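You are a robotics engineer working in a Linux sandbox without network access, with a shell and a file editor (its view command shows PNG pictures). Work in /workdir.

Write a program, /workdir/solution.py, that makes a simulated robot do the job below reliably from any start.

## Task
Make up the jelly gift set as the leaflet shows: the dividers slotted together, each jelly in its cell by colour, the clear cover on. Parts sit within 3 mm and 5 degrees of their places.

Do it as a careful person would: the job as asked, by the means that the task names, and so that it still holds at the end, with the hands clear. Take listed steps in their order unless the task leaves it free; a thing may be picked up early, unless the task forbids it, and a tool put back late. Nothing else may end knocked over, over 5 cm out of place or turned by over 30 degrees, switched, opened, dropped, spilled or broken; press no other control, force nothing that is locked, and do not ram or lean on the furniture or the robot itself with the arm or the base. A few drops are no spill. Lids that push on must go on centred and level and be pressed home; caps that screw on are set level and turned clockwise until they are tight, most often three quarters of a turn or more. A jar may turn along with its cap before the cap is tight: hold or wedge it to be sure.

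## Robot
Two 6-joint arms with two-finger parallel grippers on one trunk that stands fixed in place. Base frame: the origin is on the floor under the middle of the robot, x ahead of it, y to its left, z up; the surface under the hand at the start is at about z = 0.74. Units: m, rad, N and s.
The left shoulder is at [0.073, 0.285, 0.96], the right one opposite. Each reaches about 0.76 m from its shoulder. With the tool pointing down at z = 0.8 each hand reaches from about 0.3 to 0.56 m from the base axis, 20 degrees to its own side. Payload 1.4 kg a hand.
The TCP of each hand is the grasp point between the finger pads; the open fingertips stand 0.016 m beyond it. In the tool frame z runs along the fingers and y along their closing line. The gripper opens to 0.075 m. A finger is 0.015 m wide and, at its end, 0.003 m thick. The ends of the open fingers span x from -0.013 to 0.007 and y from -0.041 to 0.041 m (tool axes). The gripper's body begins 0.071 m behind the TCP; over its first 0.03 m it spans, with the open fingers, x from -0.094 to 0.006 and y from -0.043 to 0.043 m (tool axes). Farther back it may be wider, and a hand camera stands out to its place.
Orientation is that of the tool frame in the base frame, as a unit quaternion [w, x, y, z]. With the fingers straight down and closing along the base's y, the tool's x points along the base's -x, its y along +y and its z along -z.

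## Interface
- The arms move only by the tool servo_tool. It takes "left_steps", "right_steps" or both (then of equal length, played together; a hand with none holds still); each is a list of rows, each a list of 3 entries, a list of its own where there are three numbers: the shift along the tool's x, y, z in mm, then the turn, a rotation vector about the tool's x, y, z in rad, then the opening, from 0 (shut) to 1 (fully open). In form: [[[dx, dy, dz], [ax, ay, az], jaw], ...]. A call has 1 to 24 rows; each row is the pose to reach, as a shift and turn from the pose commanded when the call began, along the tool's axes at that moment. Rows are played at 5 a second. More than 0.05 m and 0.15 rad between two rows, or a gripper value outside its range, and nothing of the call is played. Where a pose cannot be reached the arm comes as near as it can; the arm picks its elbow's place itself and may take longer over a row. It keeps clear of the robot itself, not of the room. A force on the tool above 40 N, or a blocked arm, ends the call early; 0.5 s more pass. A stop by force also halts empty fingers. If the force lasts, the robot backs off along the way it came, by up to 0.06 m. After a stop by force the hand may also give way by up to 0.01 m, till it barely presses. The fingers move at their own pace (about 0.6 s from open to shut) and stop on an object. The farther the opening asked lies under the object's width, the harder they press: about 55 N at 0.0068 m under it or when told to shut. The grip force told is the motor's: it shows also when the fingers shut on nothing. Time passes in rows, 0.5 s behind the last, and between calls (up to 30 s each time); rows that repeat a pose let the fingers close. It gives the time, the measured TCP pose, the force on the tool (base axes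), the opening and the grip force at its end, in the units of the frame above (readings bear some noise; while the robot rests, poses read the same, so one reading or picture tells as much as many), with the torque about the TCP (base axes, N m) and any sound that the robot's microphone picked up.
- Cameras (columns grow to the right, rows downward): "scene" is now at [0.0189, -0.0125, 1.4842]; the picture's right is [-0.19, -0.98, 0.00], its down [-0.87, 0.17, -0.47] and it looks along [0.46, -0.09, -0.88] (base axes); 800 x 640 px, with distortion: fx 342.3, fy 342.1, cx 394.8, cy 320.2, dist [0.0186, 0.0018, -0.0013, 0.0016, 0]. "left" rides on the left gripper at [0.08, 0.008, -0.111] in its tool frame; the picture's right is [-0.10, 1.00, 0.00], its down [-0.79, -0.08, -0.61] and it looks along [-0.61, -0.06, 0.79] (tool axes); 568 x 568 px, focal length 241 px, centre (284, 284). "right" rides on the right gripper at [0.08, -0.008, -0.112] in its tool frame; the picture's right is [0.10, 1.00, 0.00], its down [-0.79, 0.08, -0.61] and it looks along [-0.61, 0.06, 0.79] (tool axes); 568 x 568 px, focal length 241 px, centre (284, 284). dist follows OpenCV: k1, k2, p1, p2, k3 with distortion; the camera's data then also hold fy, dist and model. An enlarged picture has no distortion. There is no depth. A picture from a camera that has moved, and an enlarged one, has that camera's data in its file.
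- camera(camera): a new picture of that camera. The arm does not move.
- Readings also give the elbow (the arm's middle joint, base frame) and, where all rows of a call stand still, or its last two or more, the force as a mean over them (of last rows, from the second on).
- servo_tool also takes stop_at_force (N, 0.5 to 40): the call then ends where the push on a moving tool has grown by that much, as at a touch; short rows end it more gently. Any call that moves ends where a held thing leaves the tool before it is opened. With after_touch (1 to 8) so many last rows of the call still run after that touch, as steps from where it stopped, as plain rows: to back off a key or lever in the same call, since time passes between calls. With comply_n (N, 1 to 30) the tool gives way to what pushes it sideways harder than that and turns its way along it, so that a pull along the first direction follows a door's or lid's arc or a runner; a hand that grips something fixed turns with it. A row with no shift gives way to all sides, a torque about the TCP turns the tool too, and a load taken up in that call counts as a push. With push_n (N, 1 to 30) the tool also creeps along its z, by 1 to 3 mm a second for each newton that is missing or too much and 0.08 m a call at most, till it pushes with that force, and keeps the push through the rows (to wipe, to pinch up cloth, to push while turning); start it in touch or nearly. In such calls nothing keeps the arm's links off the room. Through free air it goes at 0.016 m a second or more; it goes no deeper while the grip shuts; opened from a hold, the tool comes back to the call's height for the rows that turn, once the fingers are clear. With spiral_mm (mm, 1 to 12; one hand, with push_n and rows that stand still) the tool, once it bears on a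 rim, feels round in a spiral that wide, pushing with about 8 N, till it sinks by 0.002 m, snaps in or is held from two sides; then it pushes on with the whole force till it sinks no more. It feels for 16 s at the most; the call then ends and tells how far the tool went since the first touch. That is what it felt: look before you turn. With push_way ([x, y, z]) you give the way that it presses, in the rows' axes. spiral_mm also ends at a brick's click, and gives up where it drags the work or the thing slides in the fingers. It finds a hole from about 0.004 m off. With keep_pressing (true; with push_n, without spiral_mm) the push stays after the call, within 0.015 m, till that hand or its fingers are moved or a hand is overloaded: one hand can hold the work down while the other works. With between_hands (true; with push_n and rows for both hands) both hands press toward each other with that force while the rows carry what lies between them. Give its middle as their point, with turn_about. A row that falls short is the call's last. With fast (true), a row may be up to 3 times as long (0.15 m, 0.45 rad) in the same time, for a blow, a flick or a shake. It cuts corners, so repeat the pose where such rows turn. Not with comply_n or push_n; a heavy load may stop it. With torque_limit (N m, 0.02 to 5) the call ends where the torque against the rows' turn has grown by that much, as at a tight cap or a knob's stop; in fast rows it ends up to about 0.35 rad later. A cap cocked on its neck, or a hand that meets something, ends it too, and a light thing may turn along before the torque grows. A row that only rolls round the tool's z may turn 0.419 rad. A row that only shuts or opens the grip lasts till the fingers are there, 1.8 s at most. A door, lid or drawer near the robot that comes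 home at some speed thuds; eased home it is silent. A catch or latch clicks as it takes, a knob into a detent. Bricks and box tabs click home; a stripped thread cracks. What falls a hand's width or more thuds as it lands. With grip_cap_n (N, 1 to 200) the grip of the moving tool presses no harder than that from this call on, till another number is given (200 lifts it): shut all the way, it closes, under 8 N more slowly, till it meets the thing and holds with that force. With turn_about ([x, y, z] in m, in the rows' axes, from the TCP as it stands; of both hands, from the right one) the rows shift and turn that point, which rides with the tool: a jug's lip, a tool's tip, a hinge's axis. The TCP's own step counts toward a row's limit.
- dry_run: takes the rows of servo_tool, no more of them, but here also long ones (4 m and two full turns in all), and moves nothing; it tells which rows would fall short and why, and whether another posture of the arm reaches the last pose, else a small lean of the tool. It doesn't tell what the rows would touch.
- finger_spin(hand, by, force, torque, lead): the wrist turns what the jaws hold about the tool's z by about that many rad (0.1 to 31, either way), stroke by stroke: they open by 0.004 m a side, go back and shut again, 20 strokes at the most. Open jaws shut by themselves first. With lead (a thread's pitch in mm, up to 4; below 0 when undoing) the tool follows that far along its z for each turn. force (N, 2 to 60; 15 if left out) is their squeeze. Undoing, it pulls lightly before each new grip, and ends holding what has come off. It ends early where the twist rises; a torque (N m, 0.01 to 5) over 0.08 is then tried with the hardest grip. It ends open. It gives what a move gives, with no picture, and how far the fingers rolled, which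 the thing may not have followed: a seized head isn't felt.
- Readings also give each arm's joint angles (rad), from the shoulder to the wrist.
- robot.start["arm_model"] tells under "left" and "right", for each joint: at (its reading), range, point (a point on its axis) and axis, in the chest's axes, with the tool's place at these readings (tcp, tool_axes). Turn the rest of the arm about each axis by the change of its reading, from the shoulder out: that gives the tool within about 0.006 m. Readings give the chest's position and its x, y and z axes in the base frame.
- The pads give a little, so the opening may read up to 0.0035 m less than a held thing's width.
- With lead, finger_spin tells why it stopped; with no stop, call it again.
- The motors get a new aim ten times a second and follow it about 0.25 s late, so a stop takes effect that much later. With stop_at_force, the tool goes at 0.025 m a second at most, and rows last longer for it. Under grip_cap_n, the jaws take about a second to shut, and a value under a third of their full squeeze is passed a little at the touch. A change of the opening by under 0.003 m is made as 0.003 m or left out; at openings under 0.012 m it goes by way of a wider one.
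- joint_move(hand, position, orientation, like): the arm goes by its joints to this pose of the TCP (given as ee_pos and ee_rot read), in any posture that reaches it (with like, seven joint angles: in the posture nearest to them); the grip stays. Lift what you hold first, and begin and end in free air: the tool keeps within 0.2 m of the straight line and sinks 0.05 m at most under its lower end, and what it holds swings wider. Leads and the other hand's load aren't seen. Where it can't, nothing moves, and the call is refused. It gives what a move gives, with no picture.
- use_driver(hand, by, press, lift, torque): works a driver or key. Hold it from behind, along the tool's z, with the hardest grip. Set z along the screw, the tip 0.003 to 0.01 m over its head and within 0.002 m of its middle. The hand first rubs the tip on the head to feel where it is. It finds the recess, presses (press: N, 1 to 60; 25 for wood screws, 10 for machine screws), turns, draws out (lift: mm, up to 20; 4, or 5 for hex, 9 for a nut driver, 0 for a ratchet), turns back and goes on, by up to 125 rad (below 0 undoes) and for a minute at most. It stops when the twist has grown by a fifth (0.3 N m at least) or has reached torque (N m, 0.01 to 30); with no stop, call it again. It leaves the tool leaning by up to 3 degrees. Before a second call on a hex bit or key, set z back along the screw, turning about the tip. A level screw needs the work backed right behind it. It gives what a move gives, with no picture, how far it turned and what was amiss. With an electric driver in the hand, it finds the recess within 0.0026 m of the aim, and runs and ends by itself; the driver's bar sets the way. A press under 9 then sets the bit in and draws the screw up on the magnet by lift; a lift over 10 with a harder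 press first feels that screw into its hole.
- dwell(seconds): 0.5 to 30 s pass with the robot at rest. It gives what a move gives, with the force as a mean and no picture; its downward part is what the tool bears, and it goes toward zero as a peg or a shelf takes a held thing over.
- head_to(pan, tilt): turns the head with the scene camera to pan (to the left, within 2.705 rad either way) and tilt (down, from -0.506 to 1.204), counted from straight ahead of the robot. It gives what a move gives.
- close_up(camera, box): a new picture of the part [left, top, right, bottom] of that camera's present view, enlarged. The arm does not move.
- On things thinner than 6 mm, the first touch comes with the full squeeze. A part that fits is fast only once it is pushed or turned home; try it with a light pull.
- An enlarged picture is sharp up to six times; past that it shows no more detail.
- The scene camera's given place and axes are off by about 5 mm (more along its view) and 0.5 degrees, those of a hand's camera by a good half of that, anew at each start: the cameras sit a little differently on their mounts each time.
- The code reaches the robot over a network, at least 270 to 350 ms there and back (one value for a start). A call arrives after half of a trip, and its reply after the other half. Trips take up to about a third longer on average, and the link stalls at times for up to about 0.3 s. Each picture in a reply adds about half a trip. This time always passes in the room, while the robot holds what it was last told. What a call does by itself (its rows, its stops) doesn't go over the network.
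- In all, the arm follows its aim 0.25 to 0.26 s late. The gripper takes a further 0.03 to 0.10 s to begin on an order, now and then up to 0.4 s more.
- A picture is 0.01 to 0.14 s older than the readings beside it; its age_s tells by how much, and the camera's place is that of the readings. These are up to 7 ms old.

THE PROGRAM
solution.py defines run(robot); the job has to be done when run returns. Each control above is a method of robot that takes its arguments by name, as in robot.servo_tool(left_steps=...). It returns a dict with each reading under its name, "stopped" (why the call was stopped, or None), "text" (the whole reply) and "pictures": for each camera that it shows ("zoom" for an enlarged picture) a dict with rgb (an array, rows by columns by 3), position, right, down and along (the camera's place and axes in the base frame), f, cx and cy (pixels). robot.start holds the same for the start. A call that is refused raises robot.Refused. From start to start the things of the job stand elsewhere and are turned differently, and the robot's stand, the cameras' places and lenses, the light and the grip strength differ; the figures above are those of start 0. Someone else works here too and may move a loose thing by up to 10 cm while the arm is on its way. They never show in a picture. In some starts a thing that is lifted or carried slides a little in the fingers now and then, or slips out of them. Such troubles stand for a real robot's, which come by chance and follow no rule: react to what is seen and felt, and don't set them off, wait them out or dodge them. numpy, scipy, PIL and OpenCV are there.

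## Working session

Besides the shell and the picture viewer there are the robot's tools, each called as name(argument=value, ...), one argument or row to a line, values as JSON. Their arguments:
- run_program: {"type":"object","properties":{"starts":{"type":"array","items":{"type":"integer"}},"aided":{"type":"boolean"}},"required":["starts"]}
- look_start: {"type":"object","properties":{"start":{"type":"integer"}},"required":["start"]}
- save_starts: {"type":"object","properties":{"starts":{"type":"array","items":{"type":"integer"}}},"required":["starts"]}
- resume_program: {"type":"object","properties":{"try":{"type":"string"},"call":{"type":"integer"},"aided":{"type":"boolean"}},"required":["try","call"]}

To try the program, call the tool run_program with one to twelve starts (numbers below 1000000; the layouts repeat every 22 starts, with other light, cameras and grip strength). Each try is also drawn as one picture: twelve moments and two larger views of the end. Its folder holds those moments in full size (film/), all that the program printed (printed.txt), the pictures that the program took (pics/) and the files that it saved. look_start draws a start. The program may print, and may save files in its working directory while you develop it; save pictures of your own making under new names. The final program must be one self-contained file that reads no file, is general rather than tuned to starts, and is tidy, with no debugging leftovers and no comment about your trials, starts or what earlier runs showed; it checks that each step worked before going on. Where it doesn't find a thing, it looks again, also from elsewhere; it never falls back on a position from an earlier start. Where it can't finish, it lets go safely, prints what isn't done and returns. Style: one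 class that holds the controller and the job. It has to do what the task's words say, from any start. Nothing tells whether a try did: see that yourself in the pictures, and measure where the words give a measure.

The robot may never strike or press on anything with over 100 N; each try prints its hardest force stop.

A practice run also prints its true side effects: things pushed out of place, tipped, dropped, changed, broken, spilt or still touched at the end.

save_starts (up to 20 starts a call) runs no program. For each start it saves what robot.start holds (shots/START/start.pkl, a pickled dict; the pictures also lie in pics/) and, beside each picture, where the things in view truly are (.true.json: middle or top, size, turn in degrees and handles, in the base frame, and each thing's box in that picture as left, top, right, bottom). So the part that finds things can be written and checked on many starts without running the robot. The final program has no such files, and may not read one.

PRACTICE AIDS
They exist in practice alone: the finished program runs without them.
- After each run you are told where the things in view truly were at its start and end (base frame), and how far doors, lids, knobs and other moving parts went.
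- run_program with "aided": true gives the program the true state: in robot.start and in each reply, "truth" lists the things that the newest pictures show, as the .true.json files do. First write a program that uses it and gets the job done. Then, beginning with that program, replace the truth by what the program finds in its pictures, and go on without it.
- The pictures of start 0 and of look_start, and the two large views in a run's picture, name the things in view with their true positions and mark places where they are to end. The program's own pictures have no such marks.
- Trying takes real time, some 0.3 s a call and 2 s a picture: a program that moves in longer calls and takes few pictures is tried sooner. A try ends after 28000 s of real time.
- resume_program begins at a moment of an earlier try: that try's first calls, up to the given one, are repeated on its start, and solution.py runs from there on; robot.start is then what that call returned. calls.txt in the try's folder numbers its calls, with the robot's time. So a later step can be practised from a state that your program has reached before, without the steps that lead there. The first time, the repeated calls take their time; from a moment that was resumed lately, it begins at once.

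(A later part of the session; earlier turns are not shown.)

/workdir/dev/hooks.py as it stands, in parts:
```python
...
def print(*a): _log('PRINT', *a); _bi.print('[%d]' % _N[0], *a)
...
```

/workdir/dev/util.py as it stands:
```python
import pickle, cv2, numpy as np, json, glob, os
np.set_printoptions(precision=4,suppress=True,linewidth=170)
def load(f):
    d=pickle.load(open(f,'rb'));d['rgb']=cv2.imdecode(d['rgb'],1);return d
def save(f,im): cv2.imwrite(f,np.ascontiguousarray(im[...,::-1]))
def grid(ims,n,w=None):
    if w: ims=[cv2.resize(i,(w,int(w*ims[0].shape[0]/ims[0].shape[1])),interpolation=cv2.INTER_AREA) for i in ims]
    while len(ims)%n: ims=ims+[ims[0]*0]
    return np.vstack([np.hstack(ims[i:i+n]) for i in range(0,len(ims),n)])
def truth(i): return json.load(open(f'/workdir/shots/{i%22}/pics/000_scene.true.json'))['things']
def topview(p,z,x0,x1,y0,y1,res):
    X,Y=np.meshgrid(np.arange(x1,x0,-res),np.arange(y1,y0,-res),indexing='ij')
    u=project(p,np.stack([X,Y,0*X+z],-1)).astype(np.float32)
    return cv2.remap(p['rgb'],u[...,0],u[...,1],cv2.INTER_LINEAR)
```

```bash
cd /workdir && cat dev/end.txt | tail -15 && cat dev/end.py && cat dev/endcov.py && cat dev/endpic.py
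```

```text
1000 507 -66 -90|L 480 -66 535 -66|S 508 -12 508 -66 507 -120|O 562 15|P 453 -92|G 454 -39 561 -94|K 454 15 561 -147|Y 507 -148 506 14|R 507 -94 508 -38
1001 533 -54 -18|L 525 -80 541 -29|S 585 -71 533 -54 482 -38|O 593 -131|P 543 -113|G 491 -98 574 -12|K 440 -81 626 -28|Y 455 -30 610 -79|R 507 -46 559 -63
1002 525 -80 -93|L 552 -81 498 -78|S 528 -26 525 -80 522 -133|O 467 -157|P 470 -103|G 577 -109 472 -50|K 475 5 574 -163|Y 520 -161 528 1|R 524 -105 526 -53
1003 598 -66 66|L 573 -55 623 -77|S 598 -66 576 -116 620 -17|O 516 -118|P 539 -70|G 560 -21 638 -112|K 581 29 614 -162|Y 631 6 564 -141|R 608 -42 587 -91
1004 536 -104 -90|L 563 -104 509 -104|S 536 -50 537 -104 537 -158|O 590 -24|P 482 -131|G 590 -131 482 -78|K 483 -23 590 -185|Y 536 -184 536 -24|R 537 -132 536 -78
1005 492 -46 -92|L 465 -45 519 -47|S 492 -47 494 7 490 -100|O 549 31|P 438 -70|G 438 -17 545 -76|K 542 -130 442 37|Y 489 -126 494 33|R 491 -74 492 -20
1006 567 -26 -109|L 542 -17 593 -34|S 585 26 567 -25 550 -77|O 491 -85|P 508 -33|G 526 16 611 -69|K 544 69 592 -120|Y 541 -103 594 52|R 558 -51 576 0
1007 518 -136 -83|L 545 -132 492 -139|S 512 -82 519 -136 525 -189|O 560 -49|P 468 -169|G 462 -116 576 -157|K 455 -61 582 -210|Y 528 -217 508 -55|R 522 -163 515 -109
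1008 517 7 -101|L 491 13 544 3|S 528 60 518 8 507 -45|O 449 -61|P 459 -8|G 468 44 565 -28|K 479 97 555 -82|Y 502 -72 532 86|R 512 -20 522 33
1009 486 -60 -83|L 459 -63 513 -56|S 486 -60 493 -113 479 -6|O 529 28|P 435 -94|G 543 -79 429 -39|K 422 14 550 -132|Y 495 -140 476 20|R 489 -86 483 -33
1010 501 26 -92|L 528 25 474 27|S 503 80 501 27 499 -27|O 558 105|P 556 52|G 448 54 554 -4|K 450 107 551 -57|Y 498 -56 505 107|R 502 52 500 -1
1011 486 -37 -86|L 459 -39 513 -35|S 490 -91 486 -38 482 17|O 533 47|P 435 -69|G 430 -16 541 -61|K 426 39 545 -114|Y 492 -118 480 42|R 488 -64 484 -11
import numpy as np
pl=[(c,(j-1.5)*54,(1-i)*54) for i,r in enumerate(("OPGK","YRRY","KGPO")) for j,c in enumerate(r)]+[('L',0,y) for y in(27,-27)]+[('S',x,0) for x in(-54,0,54)]
for l in open('/workdir/dev/end.txt'):
    h,*ps=l.split('|');n,x,y,a=map(int,h.split());a=np.radians(a);M=np.array([[np.cos(a),np.sin(a)],[-np.sin(a),np.cos(a)]]);E={}
    for p in ps:
        k,*v=p.split()
        for q in np.reshape(list(map(int,v)),(-1,2)):
            q=M@(q-(x,y));c=min((c for c in pl if c[0]==k),key=lambda c:np.linalg.norm(q-c[1:]));E[c]=np.linalg.norm(q-c[1:])
    print(n,len(E),'places; worst jelly %.1f divider %.1f'%(max(e for c,e in E.items() if c[0] not in'LS'),max(e for c,e in E.items() if c[0] in'LS')))
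# the cover's place on the tray from the head's and the hand's last pictures together
exec(open('/workdir/dev/off.py').read())
ends={l.split()[0]:l for l in open('dev/end.txt')}
for d in sorted(glob.glob('runs/'+sys.argv[1]+'_*')):
    n=d.split('start')[1];x,y,a=map(int,ends[n].split('|')[0].split()[1:])
    job=GiftSet(Record(start=pickle.load(open('shots/0/start.pkl','rb')),Refused=KeyError));job.arms={}
    fs=sorted(glob.glob(d+'/pics/*.png'),key=lambda f:int(os.path.basename(f).split('_')[0]));hand=[f for f in fs if 'zoom' not in f][-1];vs=[]
    for f in fs[-2:]+[hand]:
        j=json.load(open(f[:-3]+'json'));v=view_of(dict(j,rgb=cv2.imread(f)[...,::-1]));v.arm=None;vs.append(v)
        v.chain=[(v.stated,job.scene_states if f!=hand else job.new_states([.01,.01,.01,.05,.05,.05]),np.eye(6))]
    tray=job.tray;job.restate(tray,upright(x/1e3,y/1e3,TABLE,wrapped(np.radians(a)+.9,np.pi)-.9),flat(.0005,.005));tray.found=True;P=[]
    for p in sum(job.steps,[]):
        t=next(t for t in job.roster if t.kind==p.kind and not t.found);t.found=True;P.append((t,p))
        job.restate(t,job.where(tray)@p.T,np.array([.003,.003,.003,.02,.02,.02]) if p.kind=='cover' else flat(.003,.001) if p.kind in JELLY_RGB else flat(.0005,.003),tray)
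    t,p=P[-1];err=lambda:(moved(inverse(job.where(tray)@p.T)@job.where(t),t.shape.middle)-t.shape.middle).round(4)*1e3
    for v in vs[:2]: job.observe(v,tray)
    def jellies(v):
        for u,q in P:
            if u.kind in JELLY_RGB: job.observe(v,u)
    for v in vs[:2]: jellies(v)
    s=job.observe(vs[2],tray);jellies(vs[2]);s=job.observe(vs[2],tray)
    sh=[job.observe(v,t) for v in vs[:2]];e0=err();sh.append(job.observe(vs[2],t))
    print(n,'head alone',e0,'with hand',err(),'= %.1f mm'%np.linalg.norm(err()),'lean %.1f'%np.degrees(lean_of(job.where(t))),np.round([s,*[x or 0 for x in sh]],2))
# measures the parts that the truth doesn't list from a try's last pictures, and draws the set from above
exec(open('/workdir/dev/off.py').read())
ims=[];ends={l.split()[0]:l for l in open('dev/end.txt')}
for d in sorted(glob.glob('runs/'+sys.argv[1]+'_*')):
    n=d.split('start')[1];x,y,a=map(int,ends[n].split('|')[0].split()[1:])
    job=GiftSet(Record(start=pickle.load(open('shots/0/start.pkl','rb')),Refused=KeyError));job.arms={}
    fs=sorted(glob.glob(d+'/pics/*_zoom.png'),key=lambda f:int(os.path.basename(f).split('_')[0]))[-2:];vs=[]
    for f in fs:
        j=json.load(open(f[:-3]+'json'));v=view_of(dict(j,rgb=cv2.imread(f)[...,::-1]));v.arm,v.chain=None,[(v.stated,job.scene_states,np.eye(6))];vs.append(v)
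    tray=job.tray;job.restate(tray,upright(x/1e3,y/1e3,TABLE,wrapped(np.radians(a)+.9,np.pi)-.9),flat(.0005,.005));tray.found=True;P=[]
    for p in sum(job.steps,[]):
        t=next(t for t in job.roster if t.kind==p.kind and not t.found);t.found=True;P.append((t,p))
        job.restate(t,job.where(tray)@p.T,np.array([.003,.003,.003,.02,.02,.02]) if p.kind=='cover' else flat(.003,.001) if p.kind in JELLY_RGB else flat(.0005,.003),tray)
    for v in vs: job.observe(v,tray)
    job.study(vs)
    print(n,*('%s %.1f(%d%%)'%(t.kind[:2],3*job.misfit(t,p),100*(t.support or 0)) for t,p in P if t.kind in('orange','purple','cover')))
    X,Y=np.meshgrid(np.arange(-.135,.135,.0006),np.arange(.11,-.13,-.0006));Q=moved(job.where(tray),np.dstack([X,Y,0*X+.05]))
    U=[pixels(v,moved(inverse(job.eye(v)),Q)).astype(np.float32) for v in vs];im=np.max([cv2.remap(v.rgb,u,None,cv2.INTER_LINEAR) for v,u in zip(vs,U)],0).astype(np.uint8).copy()
    for t,p in P:
        if t.kind in JELLY_RGB: cv2.circle(im,(int(16*(p.T[0,3]+.135)/.0006),int(16*(.11-p.T[1,3])/.0006)),int(16*25.5/.6),(0,0,0),1,cv2.LINE_AA,4)
    cv2.putText(im,n,(4,16),0,.6,(0,0,255),2);ims.append(im)
save('v/a.png',grid(ims,4))
```

```bash
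cd /workdir && ls && ls runs 2>/dev/null | tail -30; md5sum solution.py; wc -l solution.py
```

```text
cache
dev
pics
runs
shots
solution.py
src
start0
sv
v
030_start92
030_start93
030_start94
030_start95
030_start96
030_start97
030_start98
030_start99
031_start1000
031_start1001
031_start1002
031_start1003
031_start1004
031_start1005
031_start1006
031_start1007
031_start1008
031_start1009
031_start1010
031_start1011
032_start1012
032_start1013
032_start1014
032_start1015
032_start1016
032_start1017
032_start1018
032_start1019
032_start1020
032_start1021
3e70815dc8ddf8ad7ad90f1c27b9b631  solution.py
1514 solution.py
```

```bash
cd /workdir && cat >> dev/end.txt <<'EOF'
1012 501 -45 -87|L 474 -46 528 -44|S 501 -45 498 9 503 -99|O 450 -129|P 447 -75|G 446 -20 555 -70|K 443 33 559 -124|Y 506 -125 497 35|R 502 -71 499 -19
1013 564 -13 -79|L 590 -8 538 -18|S 554 40 575 -65 564 -13|O 527 -103|P 610 23|G 621 -28 505 2|K 495 55 632 -82|Y 580 -92 549 66|R 568 -39 558 12
1014 513 -27 -89|L 486 -27 540 -26|S 514 -81 513 -27 512 27|O 565 54|P 459 -56|G 459 -1 566 -53|K 458 52 567 -107|Y 514 -108 512 55|R 513 -55 512 0
1015 511 28 -83|L 538 32 484 25|S 504 82 518 -25|O 554 114|P 561 62 461 -6|G 568 7 453 48|K 448 101 574 -45|Y 501 108 521 -53|R 515 1 508 54
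1016 531 -42 -100|L 505 -37 558 -47|S 541 11 532 -42 522 -95|O 599 29|P 474 -59|G 483 -5 580 -78|K 493 48 570 -131|Y 517 -122 545 37|R 526 -69 535 -16
1017 507 -105 162|L 498 -130 515 -79|S 558 -121 506 -104 456 -88|O 446 -29|P 497 -45|G 465 -147 549 -62|K 413 -130 599 -79|Y 429 -81 583 -131|R 480 -97 533 -113
1018 540 -28 169|L 535 -55 546 -2|S 593 -39 540 -28 488 -17|O 471 40|P 555 -87|G 502 -76 577 18|K 451 -64 631 8|Y 620 -46 462 -12|R 566 -35 515 -23
1019 518 -40 -95|L 545 -42 491 -37|S 518 -40 522 14 514 -94|O 457 -116|P 463 -63|G 466 -10 568 -70|K 471 44 566 -125|Y 524 41 512 -121|R 515 -67 518 -14
1020 505 -125 -3|L 504 -152 506 -98|S 559 -128 505 -125 451 -122|O 427 -67|P 529 -180|G 534 -73 475 -177|K 589 -75 422 -175|Y 424 -121 586 -129|R 478 -124 532 -127
1021 534 -83 -98|L 561 -87 507 -79|S 527 -137 542 -30|O 597 -10|P 477 -102 591 -65|G 484 -50 583 -118|K 492 4 576 -170|Y 523 -163 545 -3|R 530 -109 538 -57
EOF
python3 dev/end.py; python3 dev/endcov.py 032; rm -f v/a.png; python3 dev/endpic.py 032
```

```text
1000 15 places; worst jelly 1.4 divider 1.0
1001 15 places; worst jelly 1.7 divider 0.8
1002 15 places; worst jelly 2.0 divider 0.9
1003 15 places; worst jelly 2.0 divider 0.7
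1004 15 places; worst jelly 1.4 divider 1.0
1005 15 places; worst jelly 2.1 divider 1.0
1006 15 places; worst jelly 1.9 divider 1.0
1007 15 places; worst jelly 1.7 divider 1.0
1008 15 places; worst jelly 1.8 divider 1.4
1009 15 places; worst jelly 1.9 divider 0.7
1010 15 places; worst jelly 1.8 divider 1.0
1011 15 places; worst jelly 2.2 divider 1.0
1012 15 places; worst jelly 1.6 divider 0.8
1013 15 places; worst jelly 2.0 divider 1.2
1014 15 places; worst jelly 1.5 divider 0.5
1015 15 places; worst jelly 1.2 divider 0.7
1016 15 places; worst jelly 1.4 divider 1.0
1017 15 places; worst jelly 1.8 divider 1.4
1018 15 places; worst jelly 2.6 divider 1.2
1019 15 places; worst jelly 2.5 divider 0.7
1020 15 places; worst jelly 0.9 divider 0.4
1021 15 places; worst jelly 1.8 divider 0.7
1012 head alone [-0.6  1.2 -1.3] with hand [-0.7  0.6 -0.4] = 1.0 mm lean 0.2 [0.83 0.9  0.93 0.81]
1013 head alone [ 0.4  1.5 -1. ] with hand [0.3 0.7 0. ] = 0.8 mm lean 0.2 [0.77 0.86 0.68 0.8 ]
1014 head alone [ 0.6  0.3 -1. ] with hand [ 0.6 -0.3 -0.1] = 0.7 mm lean 0.3 [0.67 0.87 0.85 0.79]
1015 head alone [-0.4  0.6 -1.5] with hand [-0.4 -0.4 -0.5] = 0.8 mm lean 0.1 [0.7  0.86 0.19 0.85]
1016 head alone [-0.6  1.3 -1.4] with hand [-0.6  0.6 -0.5] = 1.0 mm lean 0.3 [0.86 0.86 0.91 0.86]
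1017 head alone [ 0.7 -0.3 -1.6] with hand [-0.1 -0.3 -0.3] = 0.4 mm lean 0.2 [0.67 0.85 0.85 0.8 ]
1018 head alone [ 1.   0.9 -1.3] with hand [ 0.5  0.8 -0.4] = 1.0 mm lean 0.1 [0.66 0.82 0.76 0.79]
1019 head alone [ 0.8  1.8 -2.2] with hand [ 0.9  0.5 -0.4] = 1.1 mm lean 0.1 [0.9  0.88 0.88 0.85]
1020 head alone [ 1.2  0.1 -1.7] with hand [ 0.1  0.2 -0. ] = 0.2 mm lean 0.2 [0.6  0.89 0.84 0.8 ]
1021 head alone [ 0.3  1.1 -1.4] with hand [ 0.3  0.4 -0.5] = 0.7 mm lean 0.1 [0.82 0.89 0.9  0.83]
1012 or 1.1(98%) pu 1.6(90%) pu 1.0(93%) or 0.4(95%) co 1.4(93%)
1013 or 0.3(95%) pu 2.1(89%) pu 1.4(91%) or 0.7(94%) co 1.3(86%)
1014 or 1.3(92%) pu 1.0(88%) pu 1.5(87%) or 0.4(95%) co 1.2(86%)
1015 or 1.4(95%) pu 0.8(90%) pu 0.8(89%) or 0.5(96%) co 1.1(86%)
1016 or 1.1(95%) pu 1.8(86%) pu 0.4(85%) or 0.4(91%) co 1.3(91%)
1017 or 1.0(94%) pu 0.9(90%) pu 0.4(83%) or 0.8(87%) co 2.0(85%)
1018 or 1.4(93%) pu 1.5(94%) pu 1.6(87%) or 0.9(94%) co 1.8(78%)
1019 or 1.2(97%) pu 2.0(91%) pu 0.7(85%) or 0.2(95%) co 2.1(88%)
1020 or 0.4(94%) pu 1.3(90%) pu 0.8(84%) or 1.8(81%) co 1.9(88%)
1021 or 1.7(95%) pu 1.4(85%) pu 0.2(85%) or 1.3(93%) co 0.9(89%)
```

View /workdir/v/a.png

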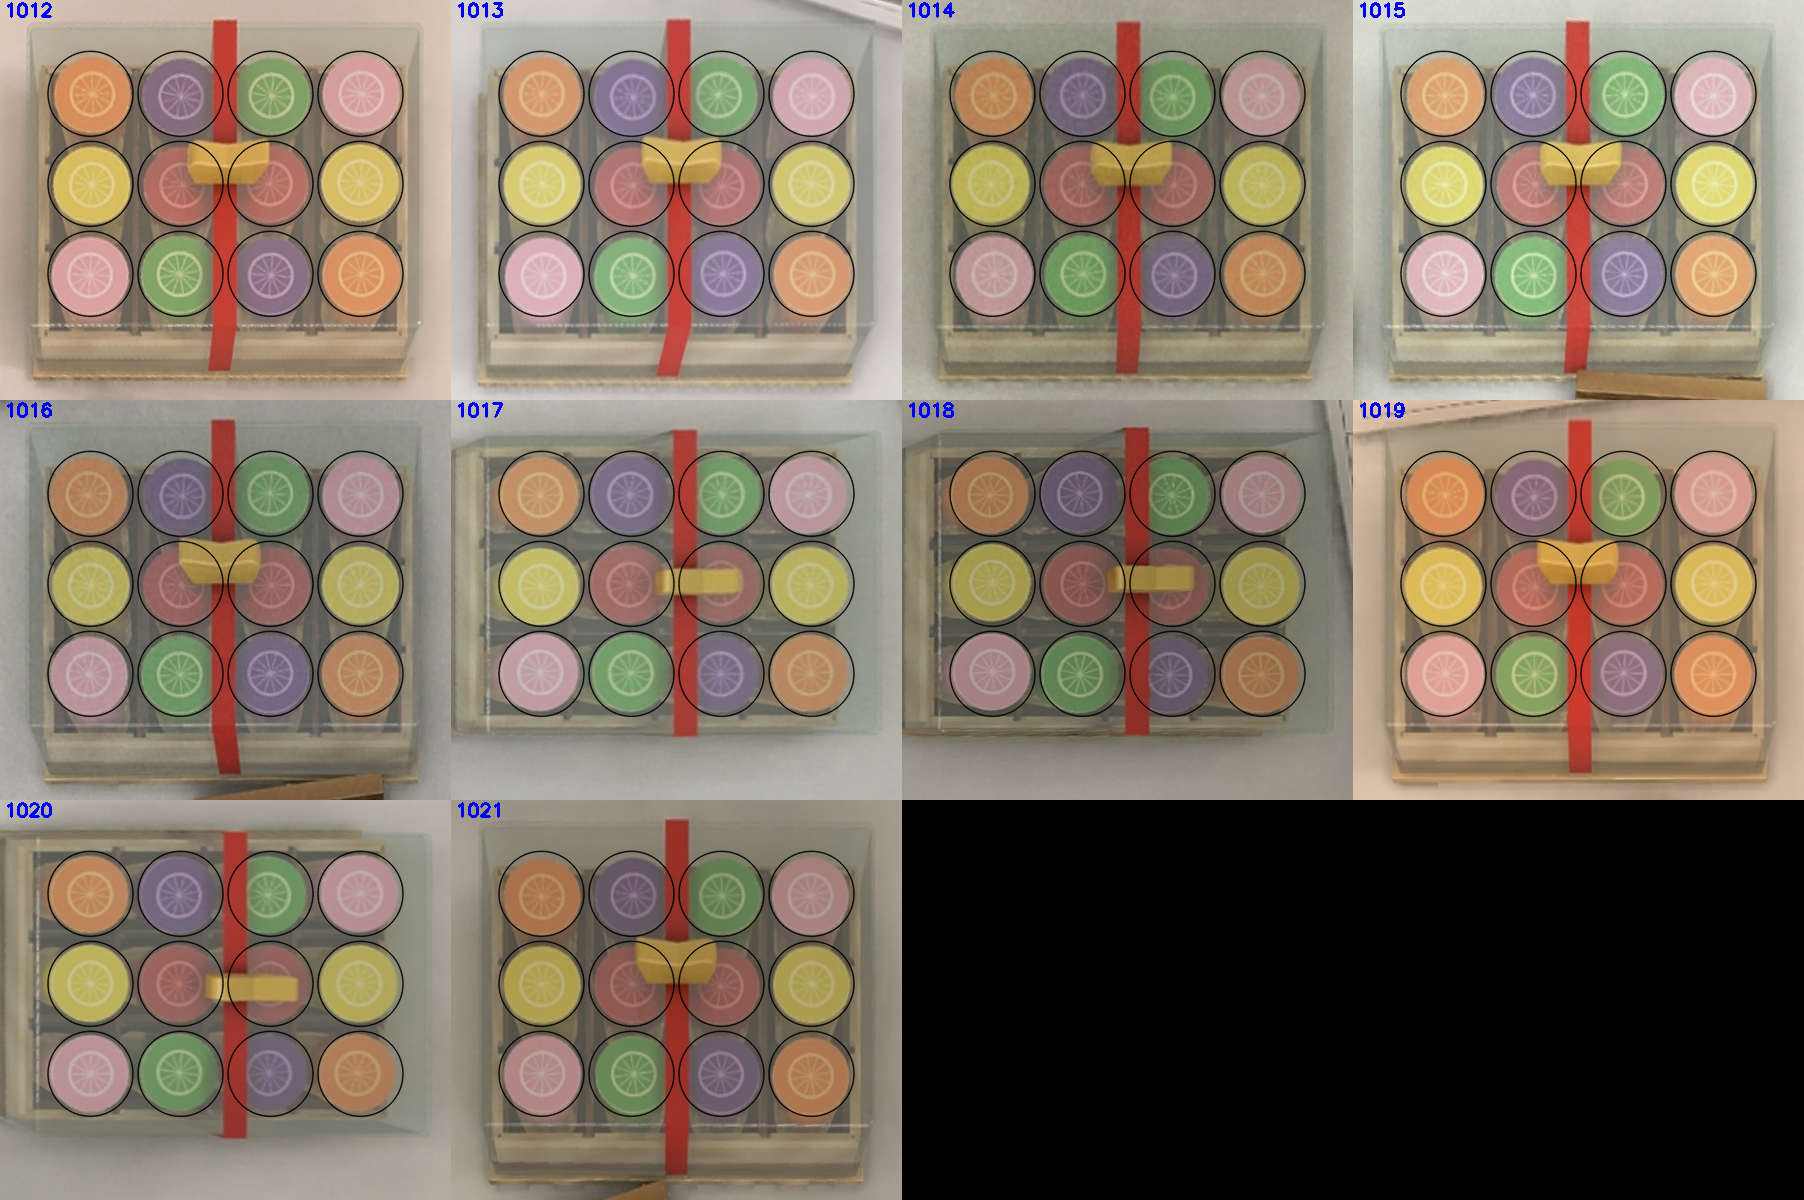

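```bash
cd /workdir && for d in runs/032_* runs/031_*; do echo "== $d"; cat $d/printed.txt; done; ls runs/032_start1015 runs/032_start1015/film
```

```text
== runs/032_start1012
the red doesn't come up: stopped in row 6 (right hand): the held thing left the tool; the commanded pose is now the measured one
the pink doesn't come up: stopped in row 6 (right hand): the held thing left the tool; the commanded pose is now the measured one
the purple doesn't come up: stopped in row 7 (right hand): the held thing left the tool; the commanded pose is now the measured one
The gift set is made up.
== runs/032_start1013
The gift set is made up.
== runs/032_start1014
The gift set is made up.
== runs/032_start1015
the orange doesn't come up: stopped in row 7 (left hand): the held thing left the tool; the commanded pose is now the measured one
The gift set is made up.
== runs/032_start1016
The gift set is made up.
== runs/032_start1017
The gift set is made up.
== runs/032_start1018
The gift set is made up.
== runs/032_start1019
The gift set is made up.
== runs/032_start1020
the yellow doesn't come up: stopped in row 5 (right hand): the held thing left the tool; the commanded pose is now the measured one
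The gift set is made up.
== runs/032_start1021
the cover doesn't come up: stopped in row 4 (left hand): the held thing left the tool; the commanded pose is now the measured one
The gift set is made up.
== runs/031_start1000
The gift set is made up.
== runs/031_start1001
The gift set is made up.
== runs/031_start1002
The gift set is made up.
== runs/031_start1003
the green is not where it should be
The gift set is made up.
== runs/031_start1004
The gift set is made up.
== runs/031_start1005
the purple doesn't come up: stopped in row 4 (right hand): the held thing left the tool; the commanded pose is now the measured one
The gift set is made up.
== runs/031_start1006
The gift set is made up.
== runs/031_start1007
the green is not where it should be
The gift set is made up.
== runs/031_start1008
The gift set is made up.
== runs/031_start1009
the yellow is not where it should be
the cover doesn't come up: stopped in row 6 (left hand): the held thing left the tool; the commanded pose is now the measured one
The gift set is made up.
== runs/031_start1010
the cover is not where it should be
The gift set is made up.
== runs/031_start1011
The gift set is made up.
runs/032_start1015:
calls.txt
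film
film.png
pics
printed.txt
solution.py

runs/032_start1015/film:
00_0s.png
01_46s.png
02_71s.png
03_113s.png
04_167s.png
05_241s.png
06_304s.png
07_425s.png
08_581s.png
09_759s.png
10_844s.png
11_945s.png
```

```bash
cd /workdir && cat dev/off.py; for n in 1015 1021; do echo == $n; ls runs/032_start$n/pics | grep zoom.png | sort -n | tr '\n' ' '; echo; ls runs/032_start$n/pics | grep -c png; done; grep -n "def study" -A32 solution.py | head -80; grep -n "def misfit" -A16 solution.py
```

```text
# offline helpers on top of src/*
import pickle,json,glob,os,sys,time
_src=''.join(open(f).read() for f in sorted(glob.glob('/workdir/src/[1-9]*.py')))
open('/tmp/all.py','w').write(_src);exec(compile(_src,'/tmp/all.py','exec'))
exec(open('/workdir/dev/util.py').read())
from scipy.spatial.transform import Rotation as Rot
def qpose(r,h):
    q=r[h+'_ee_rot'];return pose(r[h+'_ee_pos'],Rot.from_quat([*q[1:],q[0]]).as_matrix())
def V(f):
    p=load(f);v=view_of(p);v.cam=p['cam'];v.last=p['last'];v.name=f;return v
def draw(v,es,im=None):
    im=v.rgb.astype('uint8').copy() if im is None else im
    for e,m in es:
        for a,f in zip(e.spots,m.found):
            x,y=np.round(a).astype(int)
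            if 0<x<im.shape[1]-1 and 0<y<im.shape[0]-1: im[y:y+2,x:x+2]=(0,255,0) if f else (255,0,255)
    return im
_align=align;LAST=[None]
def align(v,e,*a):
    m=_align(v,e,*a);LAST[0]=(e,m);return m
def tT(t,z=TABLE): return upright(*t['centre'][:2],z,np.radians(t['yaw']))
def true_things(i):
    tr=truth(i);W=[('tray',tT(tr[0]))]
    for k in range(1,6): W.append(('long' if k<3 else 'short',tT(tr[k],.748)))
    for n,ks in(('long',[1,2]),('short',[3,4,5])): W.append((n+' rack',upright(*np.mean([tr[k]['centre'][:2] for k in ks],0),TABLE,np.radians(tr[ks[0]]['yaw']))))
    for k,t in enumerate(tr[6:]):
        if 'jelly' in t['name']: W.append((t['name'].split()[0],tT(t)))
    return W
def feed(job,f):
    v=V(f);job.note(v.last);return job.attach(v,v.cam)
_SN={}
def snap(run,k=None):
    if run not in _SN: _SN[run]=pickle.load(open('/tmp/snap_'+run+'.pkl','rb'))
    if k is None: return sorted(_SN[run])
    D,v,f,tr=pickle.loads(_SN[run][k]);job=GiftSet.__new__(GiftSet);job.__dict__=D
    for t in job.roster: t.shape=SHAPES[t.kind]
    W=[]
    for u in v if f is None else [v]:
        w=view_of(dict(rgb=cv2.imread(f or u.file)[...,::-1],right=u.stated[:3,0],down=u.stated[:3,1],along=u.stated[:3,2],position=u.stated[:3,3],f=u.f,cx=u.centre[0],cy=u.centre[1]))
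        w.arm,w.chain=u.arm,u.chain;W.append(w)
    job.views=W;return job,W[-1],tr
def render(job,v,step=2):
    C=job.eye(v);u,w=np.meshgrid(np.arange(0,v.size[0],step),np.arange(0,v.size[1],step))
    P=moved(C,np.stack([(u-v.centre[0])/v.f,(w-v.centre[1])/v.f,0*u+1],-1).reshape(-1,3));B=job.screens(v,Record(kind=''))
    H=widened(height_map(BARE_TABLE,[(t.shape,job.where(t)) for t in job.things if t.kind!='cover' and not job.holder(t)]),1)
    return np.concatenate([appearance(C[:3,3],P[i:i+8000],B,H) for i in range(0,len(P),8000)]).reshape(*u.shape,3)
== 1015
007_zoom.png 008_zoom.png 012_zoom.png 016_zoom.png 020_zoom.png 024_zoom.png 031_zoom.png 035_zoom.png 039_zoom.png 043_zoom.png 074_zoom.png 075_zoom.png 078_zoom.png 079_zoom.png 083_zoom.png 084_zoom.png 087_zoom.png 088_zoom.png 092_zoom.png 093_zoom.png 108_zoom.png 109_zoom.png 112_zoom.png 113_zoom.png 117_zoom.png 118_zoom.png 121_zoom.png 122_zoom.png 126_zoom.png 127_zoom.png 143_zoom.png 144_zoom.png 147_zoom.png 148_zoom.png 152_zoom.png 153_zoom.png 156_zoom.png 157_zoom.png 160_zoom.png 161_zoom.png 179_zoom.png 180_zoom.png 183_zoom.png 184_zoom.png 187_zoom.png 188_zoom.png 192_zoom.png 193_zoom.png 196_zoom.png 197_zoom.png 214_zoom.png 215_zoom.png 218_zoom.png 219_zoom.png 222_zoom.png 223_zoom.png 227_zoom.png 228_zoom.png 244_zoom.png 245_zoom.png 246_zoom.png 247_zoom.png 248_zoom.png 254_zoom.png 255_zoom.png 262_zoom.png 264_zoom.png 267_zoom.png 268_zoom.png 286_zoom.png 287_zoom.png 290_zoom.png 291_zoom.png 294_zoom.png 295_zoom.png 310_zoom.png 311_zoom.png 315_zoom.png 316_zoom.png 319_zoom.png 320_zoom.png 334_zoom.png 335_zoom.png 338_zoom.png 339_zoom.png 354_zoom.png 355_zoom.png 358_zoom.png 359_zoom.png 362_zoom.png 363_zoom.png 379_zoom.png 380_zoom.png 384_zoom.png 385_zoom.png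 398_zoom.png 399_zoom.png 402_zoom.png 404_zoom.png 407_zoom.png 408_zoom.png 424_zoom.png 425_zoom.png 428_zoom.png 429_zoom.png 432_zoom.png 433_zoom.png 448_zoom.png 449_zoom.png 452_zoom.png 453_zoom.png 456_zoom.png 457_zoom.png 472_zoom.png 473_zoom.png 476_zoom.png 477_zoom.png 480_zoom.png 481_zoom.png 484_zoom.png 485_zoom.png 499_zoom.png 500_zoom.png 503_zoom.png 504_zoom.png 521_zoom.png 522_zoom.png 525_zoom.png 526_zoom.png 533_zoom.png 534_zoom.png 545_zoom.png 546_zoom.png 549_zoom.png 550_zoom.png 553_zoom.png 554_zoom.png 557_zoom.png 558_zoom.png 561_zoom.png 562_zoom.png 565_zoom.png 566_zoom.png 573_zoom.png 574_zoom.png 
300
== 1021
004_zoom.png 005_zoom.png 009_zoom.png 012_zoom.png 017_zoom.png 021_zoom.png 027_zoom.png 031_zoom.png 035_zoom.png 039_zoom.png 058_zoom.png 059_zoom.png 069_zoom.png 070_zoom.png 073_zoom.png 074_zoom.png 078_zoom.png 079_zoom.png 082_zoom.png 083_zoom.png 087_zoom.png 088_zoom.png 097_zoom.png 098_zoom.png 102_zoom.png 103_zoom.png 110_zoom.png 111_zoom.png 114_zoom.png 115_zoom.png 119_zoom.png 120_zoom.png 123_zoom.png 124_zoom.png 128_zoom.png 129_zoom.png 146_zoom.png 148_zoom.png 151_zoom.png 152_zoom.png 155_zoom.png 156_zoom.png 160_zoom.png 161_zoom.png 178_zoom.png 179_zoom.png 182_zoom.png 183_zoom.png 186_zoom.png 187_zoom.png 191_zoom.png 192_zoom.png 195_zoom.png 196_zoom.png 216_zoom.png 217_zoom.png 221_zoom.png 222_zoom.png 225_zoom.png 226_zoom.png 229_zoom.png 230_zoom.png 233_zoom.png 234_zoom.png 244_zoom.png 245_zoom.png 253_zoom.png 254_zoom.png 257_zoom.png 258_zoom.png 262_zoom.png 263_zoom.png 271_zoom.png 272_zoom.png 279_zoom.png 280_zoom.png 283_zoom.png 284_zoom.png 287_zoom.png 288_zoom.png 304_zoom.png 305_zoom.png 308_zoom.png 309_zoom.png 312_zoom.png 313_zoom.png 327_zoom.png 328_zoom.png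 331_zoom.png 332_zoom.png 341_zoom.png 342_zoom.png 349_zoom.png 350_zoom.png 353_zoom.png 354_zoom.png 369_zoom.png 370_zoom.png 374_zoom.png 375_zoom.png 383_zoom.png 384_zoom.png 390_zoom.png 391_zoom.png 395_zoom.png 396_zoom.png 406_zoom.png 407_zoom.png 413_zoom.png 415_zoom.png 418_zoom.png 419_zoom.png 435_zoom.png 436_zoom.png 439_zoom.png 440_zoom.png 443_zoom.png 444_zoom.png 458_zoom.png 459_zoom.png 462_zoom.png 463_zoom.png 466_zoom.png 467_zoom.png 483_zoom.png 484_zoom.png 487_zoom.png 488_zoom.png 491_zoom.png 492_zoom.png 500_zoom.png 501_zoom.png 509_zoom.png 510_zoom.png 513_zoom.png 514_zoom.png 517_zoom.png 518_zoom.png 524_zoom.png 525_zoom.png 537_zoom.png 538_zoom.png 539_zoom.png 540_zoom.png 541_zoom.png 551_zoom.png 552_zoom.png 556_zoom.png 557_zoom.png 560_zoom.png 561_zoom.png 564_zoom.png 565_zoom.png 568_zoom.png 569_zoom.png 572_zoom.png 573_zoom.png 579_zoom.png 580_zoom.png 
314
909:    def study(self, views):
910-        """Matches all things in the views, the large and near ones first, and notes their best support."""
911-        shares = {id(thing): [] for thing in self.things}
912-        for view in views:
913-            eye = self.eye(view)[:3, 3]
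914-            for thing in sorted(self.things, key=lambda t: np.linalg.norm(self.where(t)[:3, 3] - eye) / t.shape.radius):
915-                if thing is not self.load:
916-                    shares[id(thing)].append(self.observe(view, thing))
917-        if thing := self.load:
918-            hypotheses = [(unchanged, 0)]
919-            if len(views) > 1:
920-                hypotheses.append((partial(self.loosen, thing, TWISTED if thing.kind == "cover" else SLID), 0.15))
921-            shares[id(thing)] = self.observe_any(thing, views, hypotheses)
922-        for thing in self.things:
923-            thing.support = max((share for share in shares[id(thing)] if share is not None), default=None)
924-
925-    def in_tray(self, point):
926-        return self.tray.found and (abs(moved(inverse(self.where(self.tray)), point)[:2]) < (0.11, 0.083)).all()
927-
928-    def slots(self, kind):
929-        """The rack for a kind of thing, if it has one, with the pose of each slot in it."""
930-        return [(rack, upright(0, 0.036 * (k - (PARTS[kind] - 1) / 2), RACK_FLOOR))
931-                for rack in self.things if rack.kind == kind + " rack" for k in range(PARTS[kind])]
932-
933-    def rivals(self, thing, T):
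934-        """The kinds of the other things of its sort that are where this one would be at T."""
935-        middle, size = thing.shape.middle, thing.shape.high - thing.shape.middle + 0.01
936-        return [other.kind for other in self.things if other is not thing and sort_of(other) == sort_of(thing)
937-                and np.linalg.norm((moved(inverse(self.where(other)) @ T, middle) - middle) / size) < 1]
938-
939-    def guesses(self, thing, before, sights, least):
940-        """Where a lost thing may stand: at patches that look like it, a divider also in its rack or the tray."""
941-        likely = [self.where(rack) @ slot for rack, slot in self.slots(thing.kind)]
1116:    def misfit(self, thing, place):
1117-        """How far a thing is from a place, as a share of what is allowed."""
1118-        T = inverse(self.where(self.tray) @ place.T) @ self.where(thing)
1119-        turn = lean_of(T) if thing.kind in JELLY_RGB else np.hypot(lean_of(T), wrapped(yaw_of(T), np.pi))
1120-        return max(np.linalg.norm(moved(T, thing.shape.middle) - thing.shape.middle) / 0.003, turn / np.radians(5))
1121-
1122-    def fills(self, thing, place):
1123-        return thing.kind == place.kind and self.misfit(thing, place) < (KEPT if thing.accepted else FIT)
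1124-
1125-    def seated(self, thing):
1126-        return any(self.fills(thing, place) for step in self.steps for place in step)
1127-
1128-    def closed(self):
1129-        return any(thing.kind == "cover" and self.seated(thing) for thing in self.things)
1130-
1131-    def astray(self, thing):
1132-        """Whether a part is neither in its place nor standing where parts wait."""
```

```bash
cd /workdir && rm -f v/a.png && cat > dev/middiv.py <<'EOF'
exec(open('/workdir/dev/off.py').read())
ims=[]
for n,ks in (('1015',(262,264,573,574)),('1021',(253,254,579,580))):
    for k in ks:
        im=cv2.imread('runs/032_start%s/pics/%03d_zoom.png'%(n,k))[...,::-1];im=cv2.resize(im,(480,400),interpolation=cv2.INTER_AREA).copy()
        cv2.putText(im,'%s %d'%(n,k),(4,16),0,.6,(0,0,255),2);ims.append(im)
save('v/a.png',grid(ims,4))
EOF
python3 dev/middiv.py
```

```text
(no output)
```

View /workdir/v/a.png

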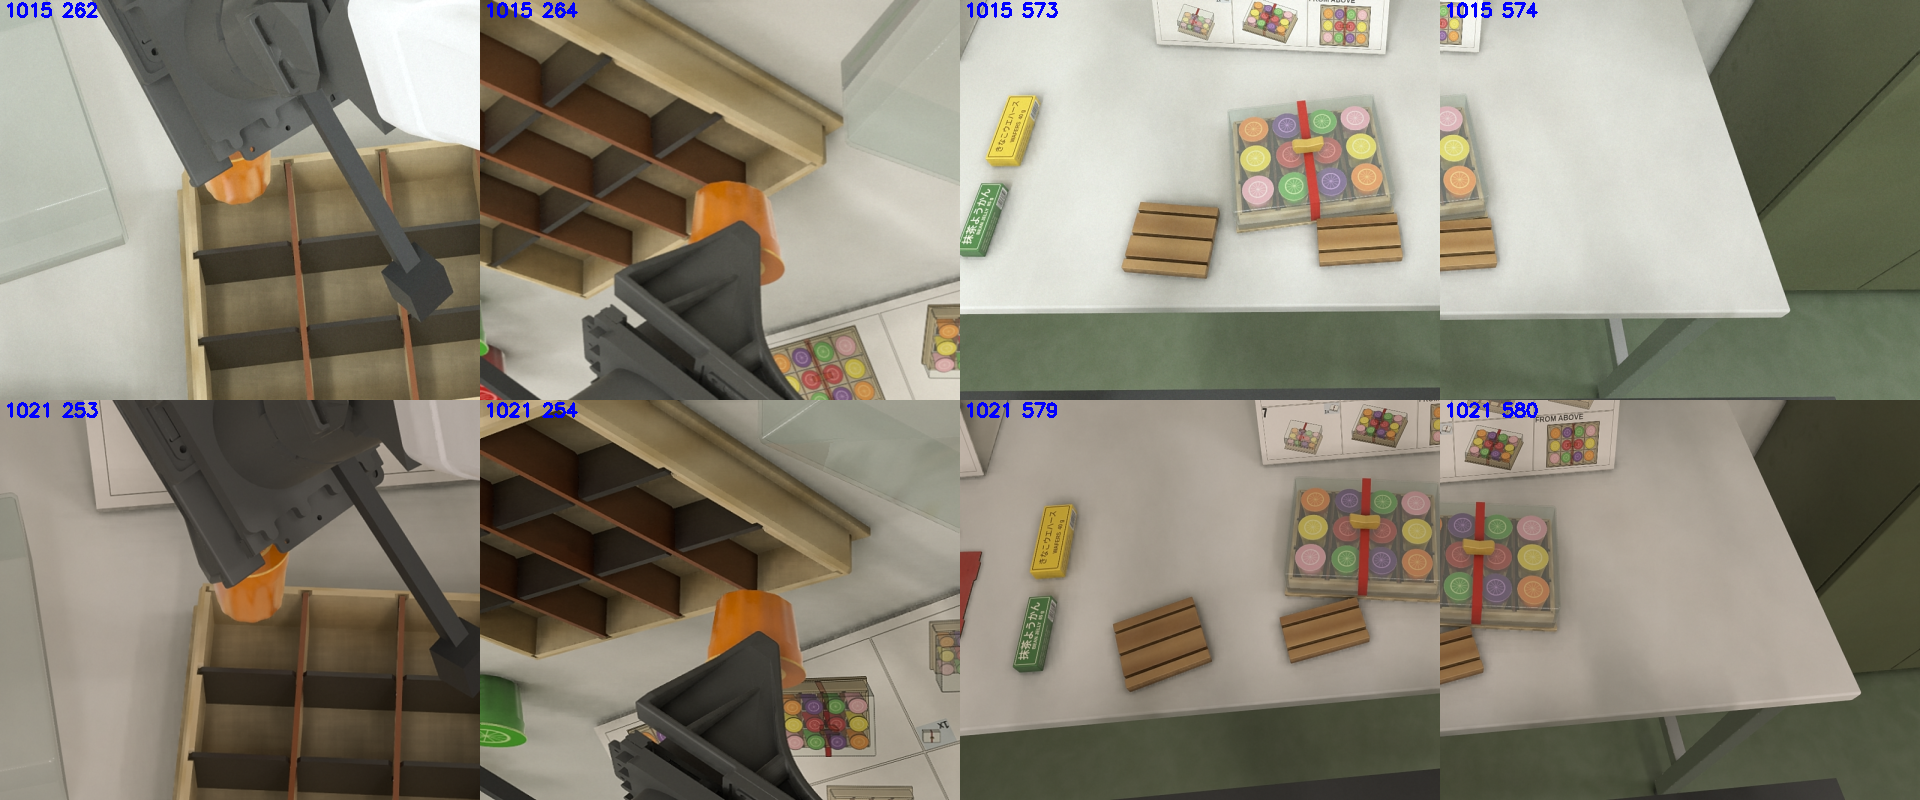

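```bash
cd /workdir && md5sum solution.py runs/031_start1000/solution.py runs/032_start1021/solution.py && python3 -c "import ast;t=ast.parse(open('solution.py').read());print([n.name for n in t.body if isinstance(n,ast.ClassDef)])" && grep -nE "open\(|truth|pickle|imwrite|imread" solution.py; tail -8 solution.py
```

```text
3e70815dc8ddf8ad7ad90f1c27b9b631  solution.py
3e70815dc8ddf8ad7ad90f1c27b9b631  runs/031_start1000/solution.py
3e70815dc8ddf8ad7ad90f1c27b9b631  runs/032_start1021/solution.py
['GiftSet']
                print(trouble)
                self.setbacks.append(self.where(min(self.arms.values(), key=lambda arm: arm.parked)))
                sure = False
        self.finish()


def run(robot):
    GiftSet(robot).work()
```

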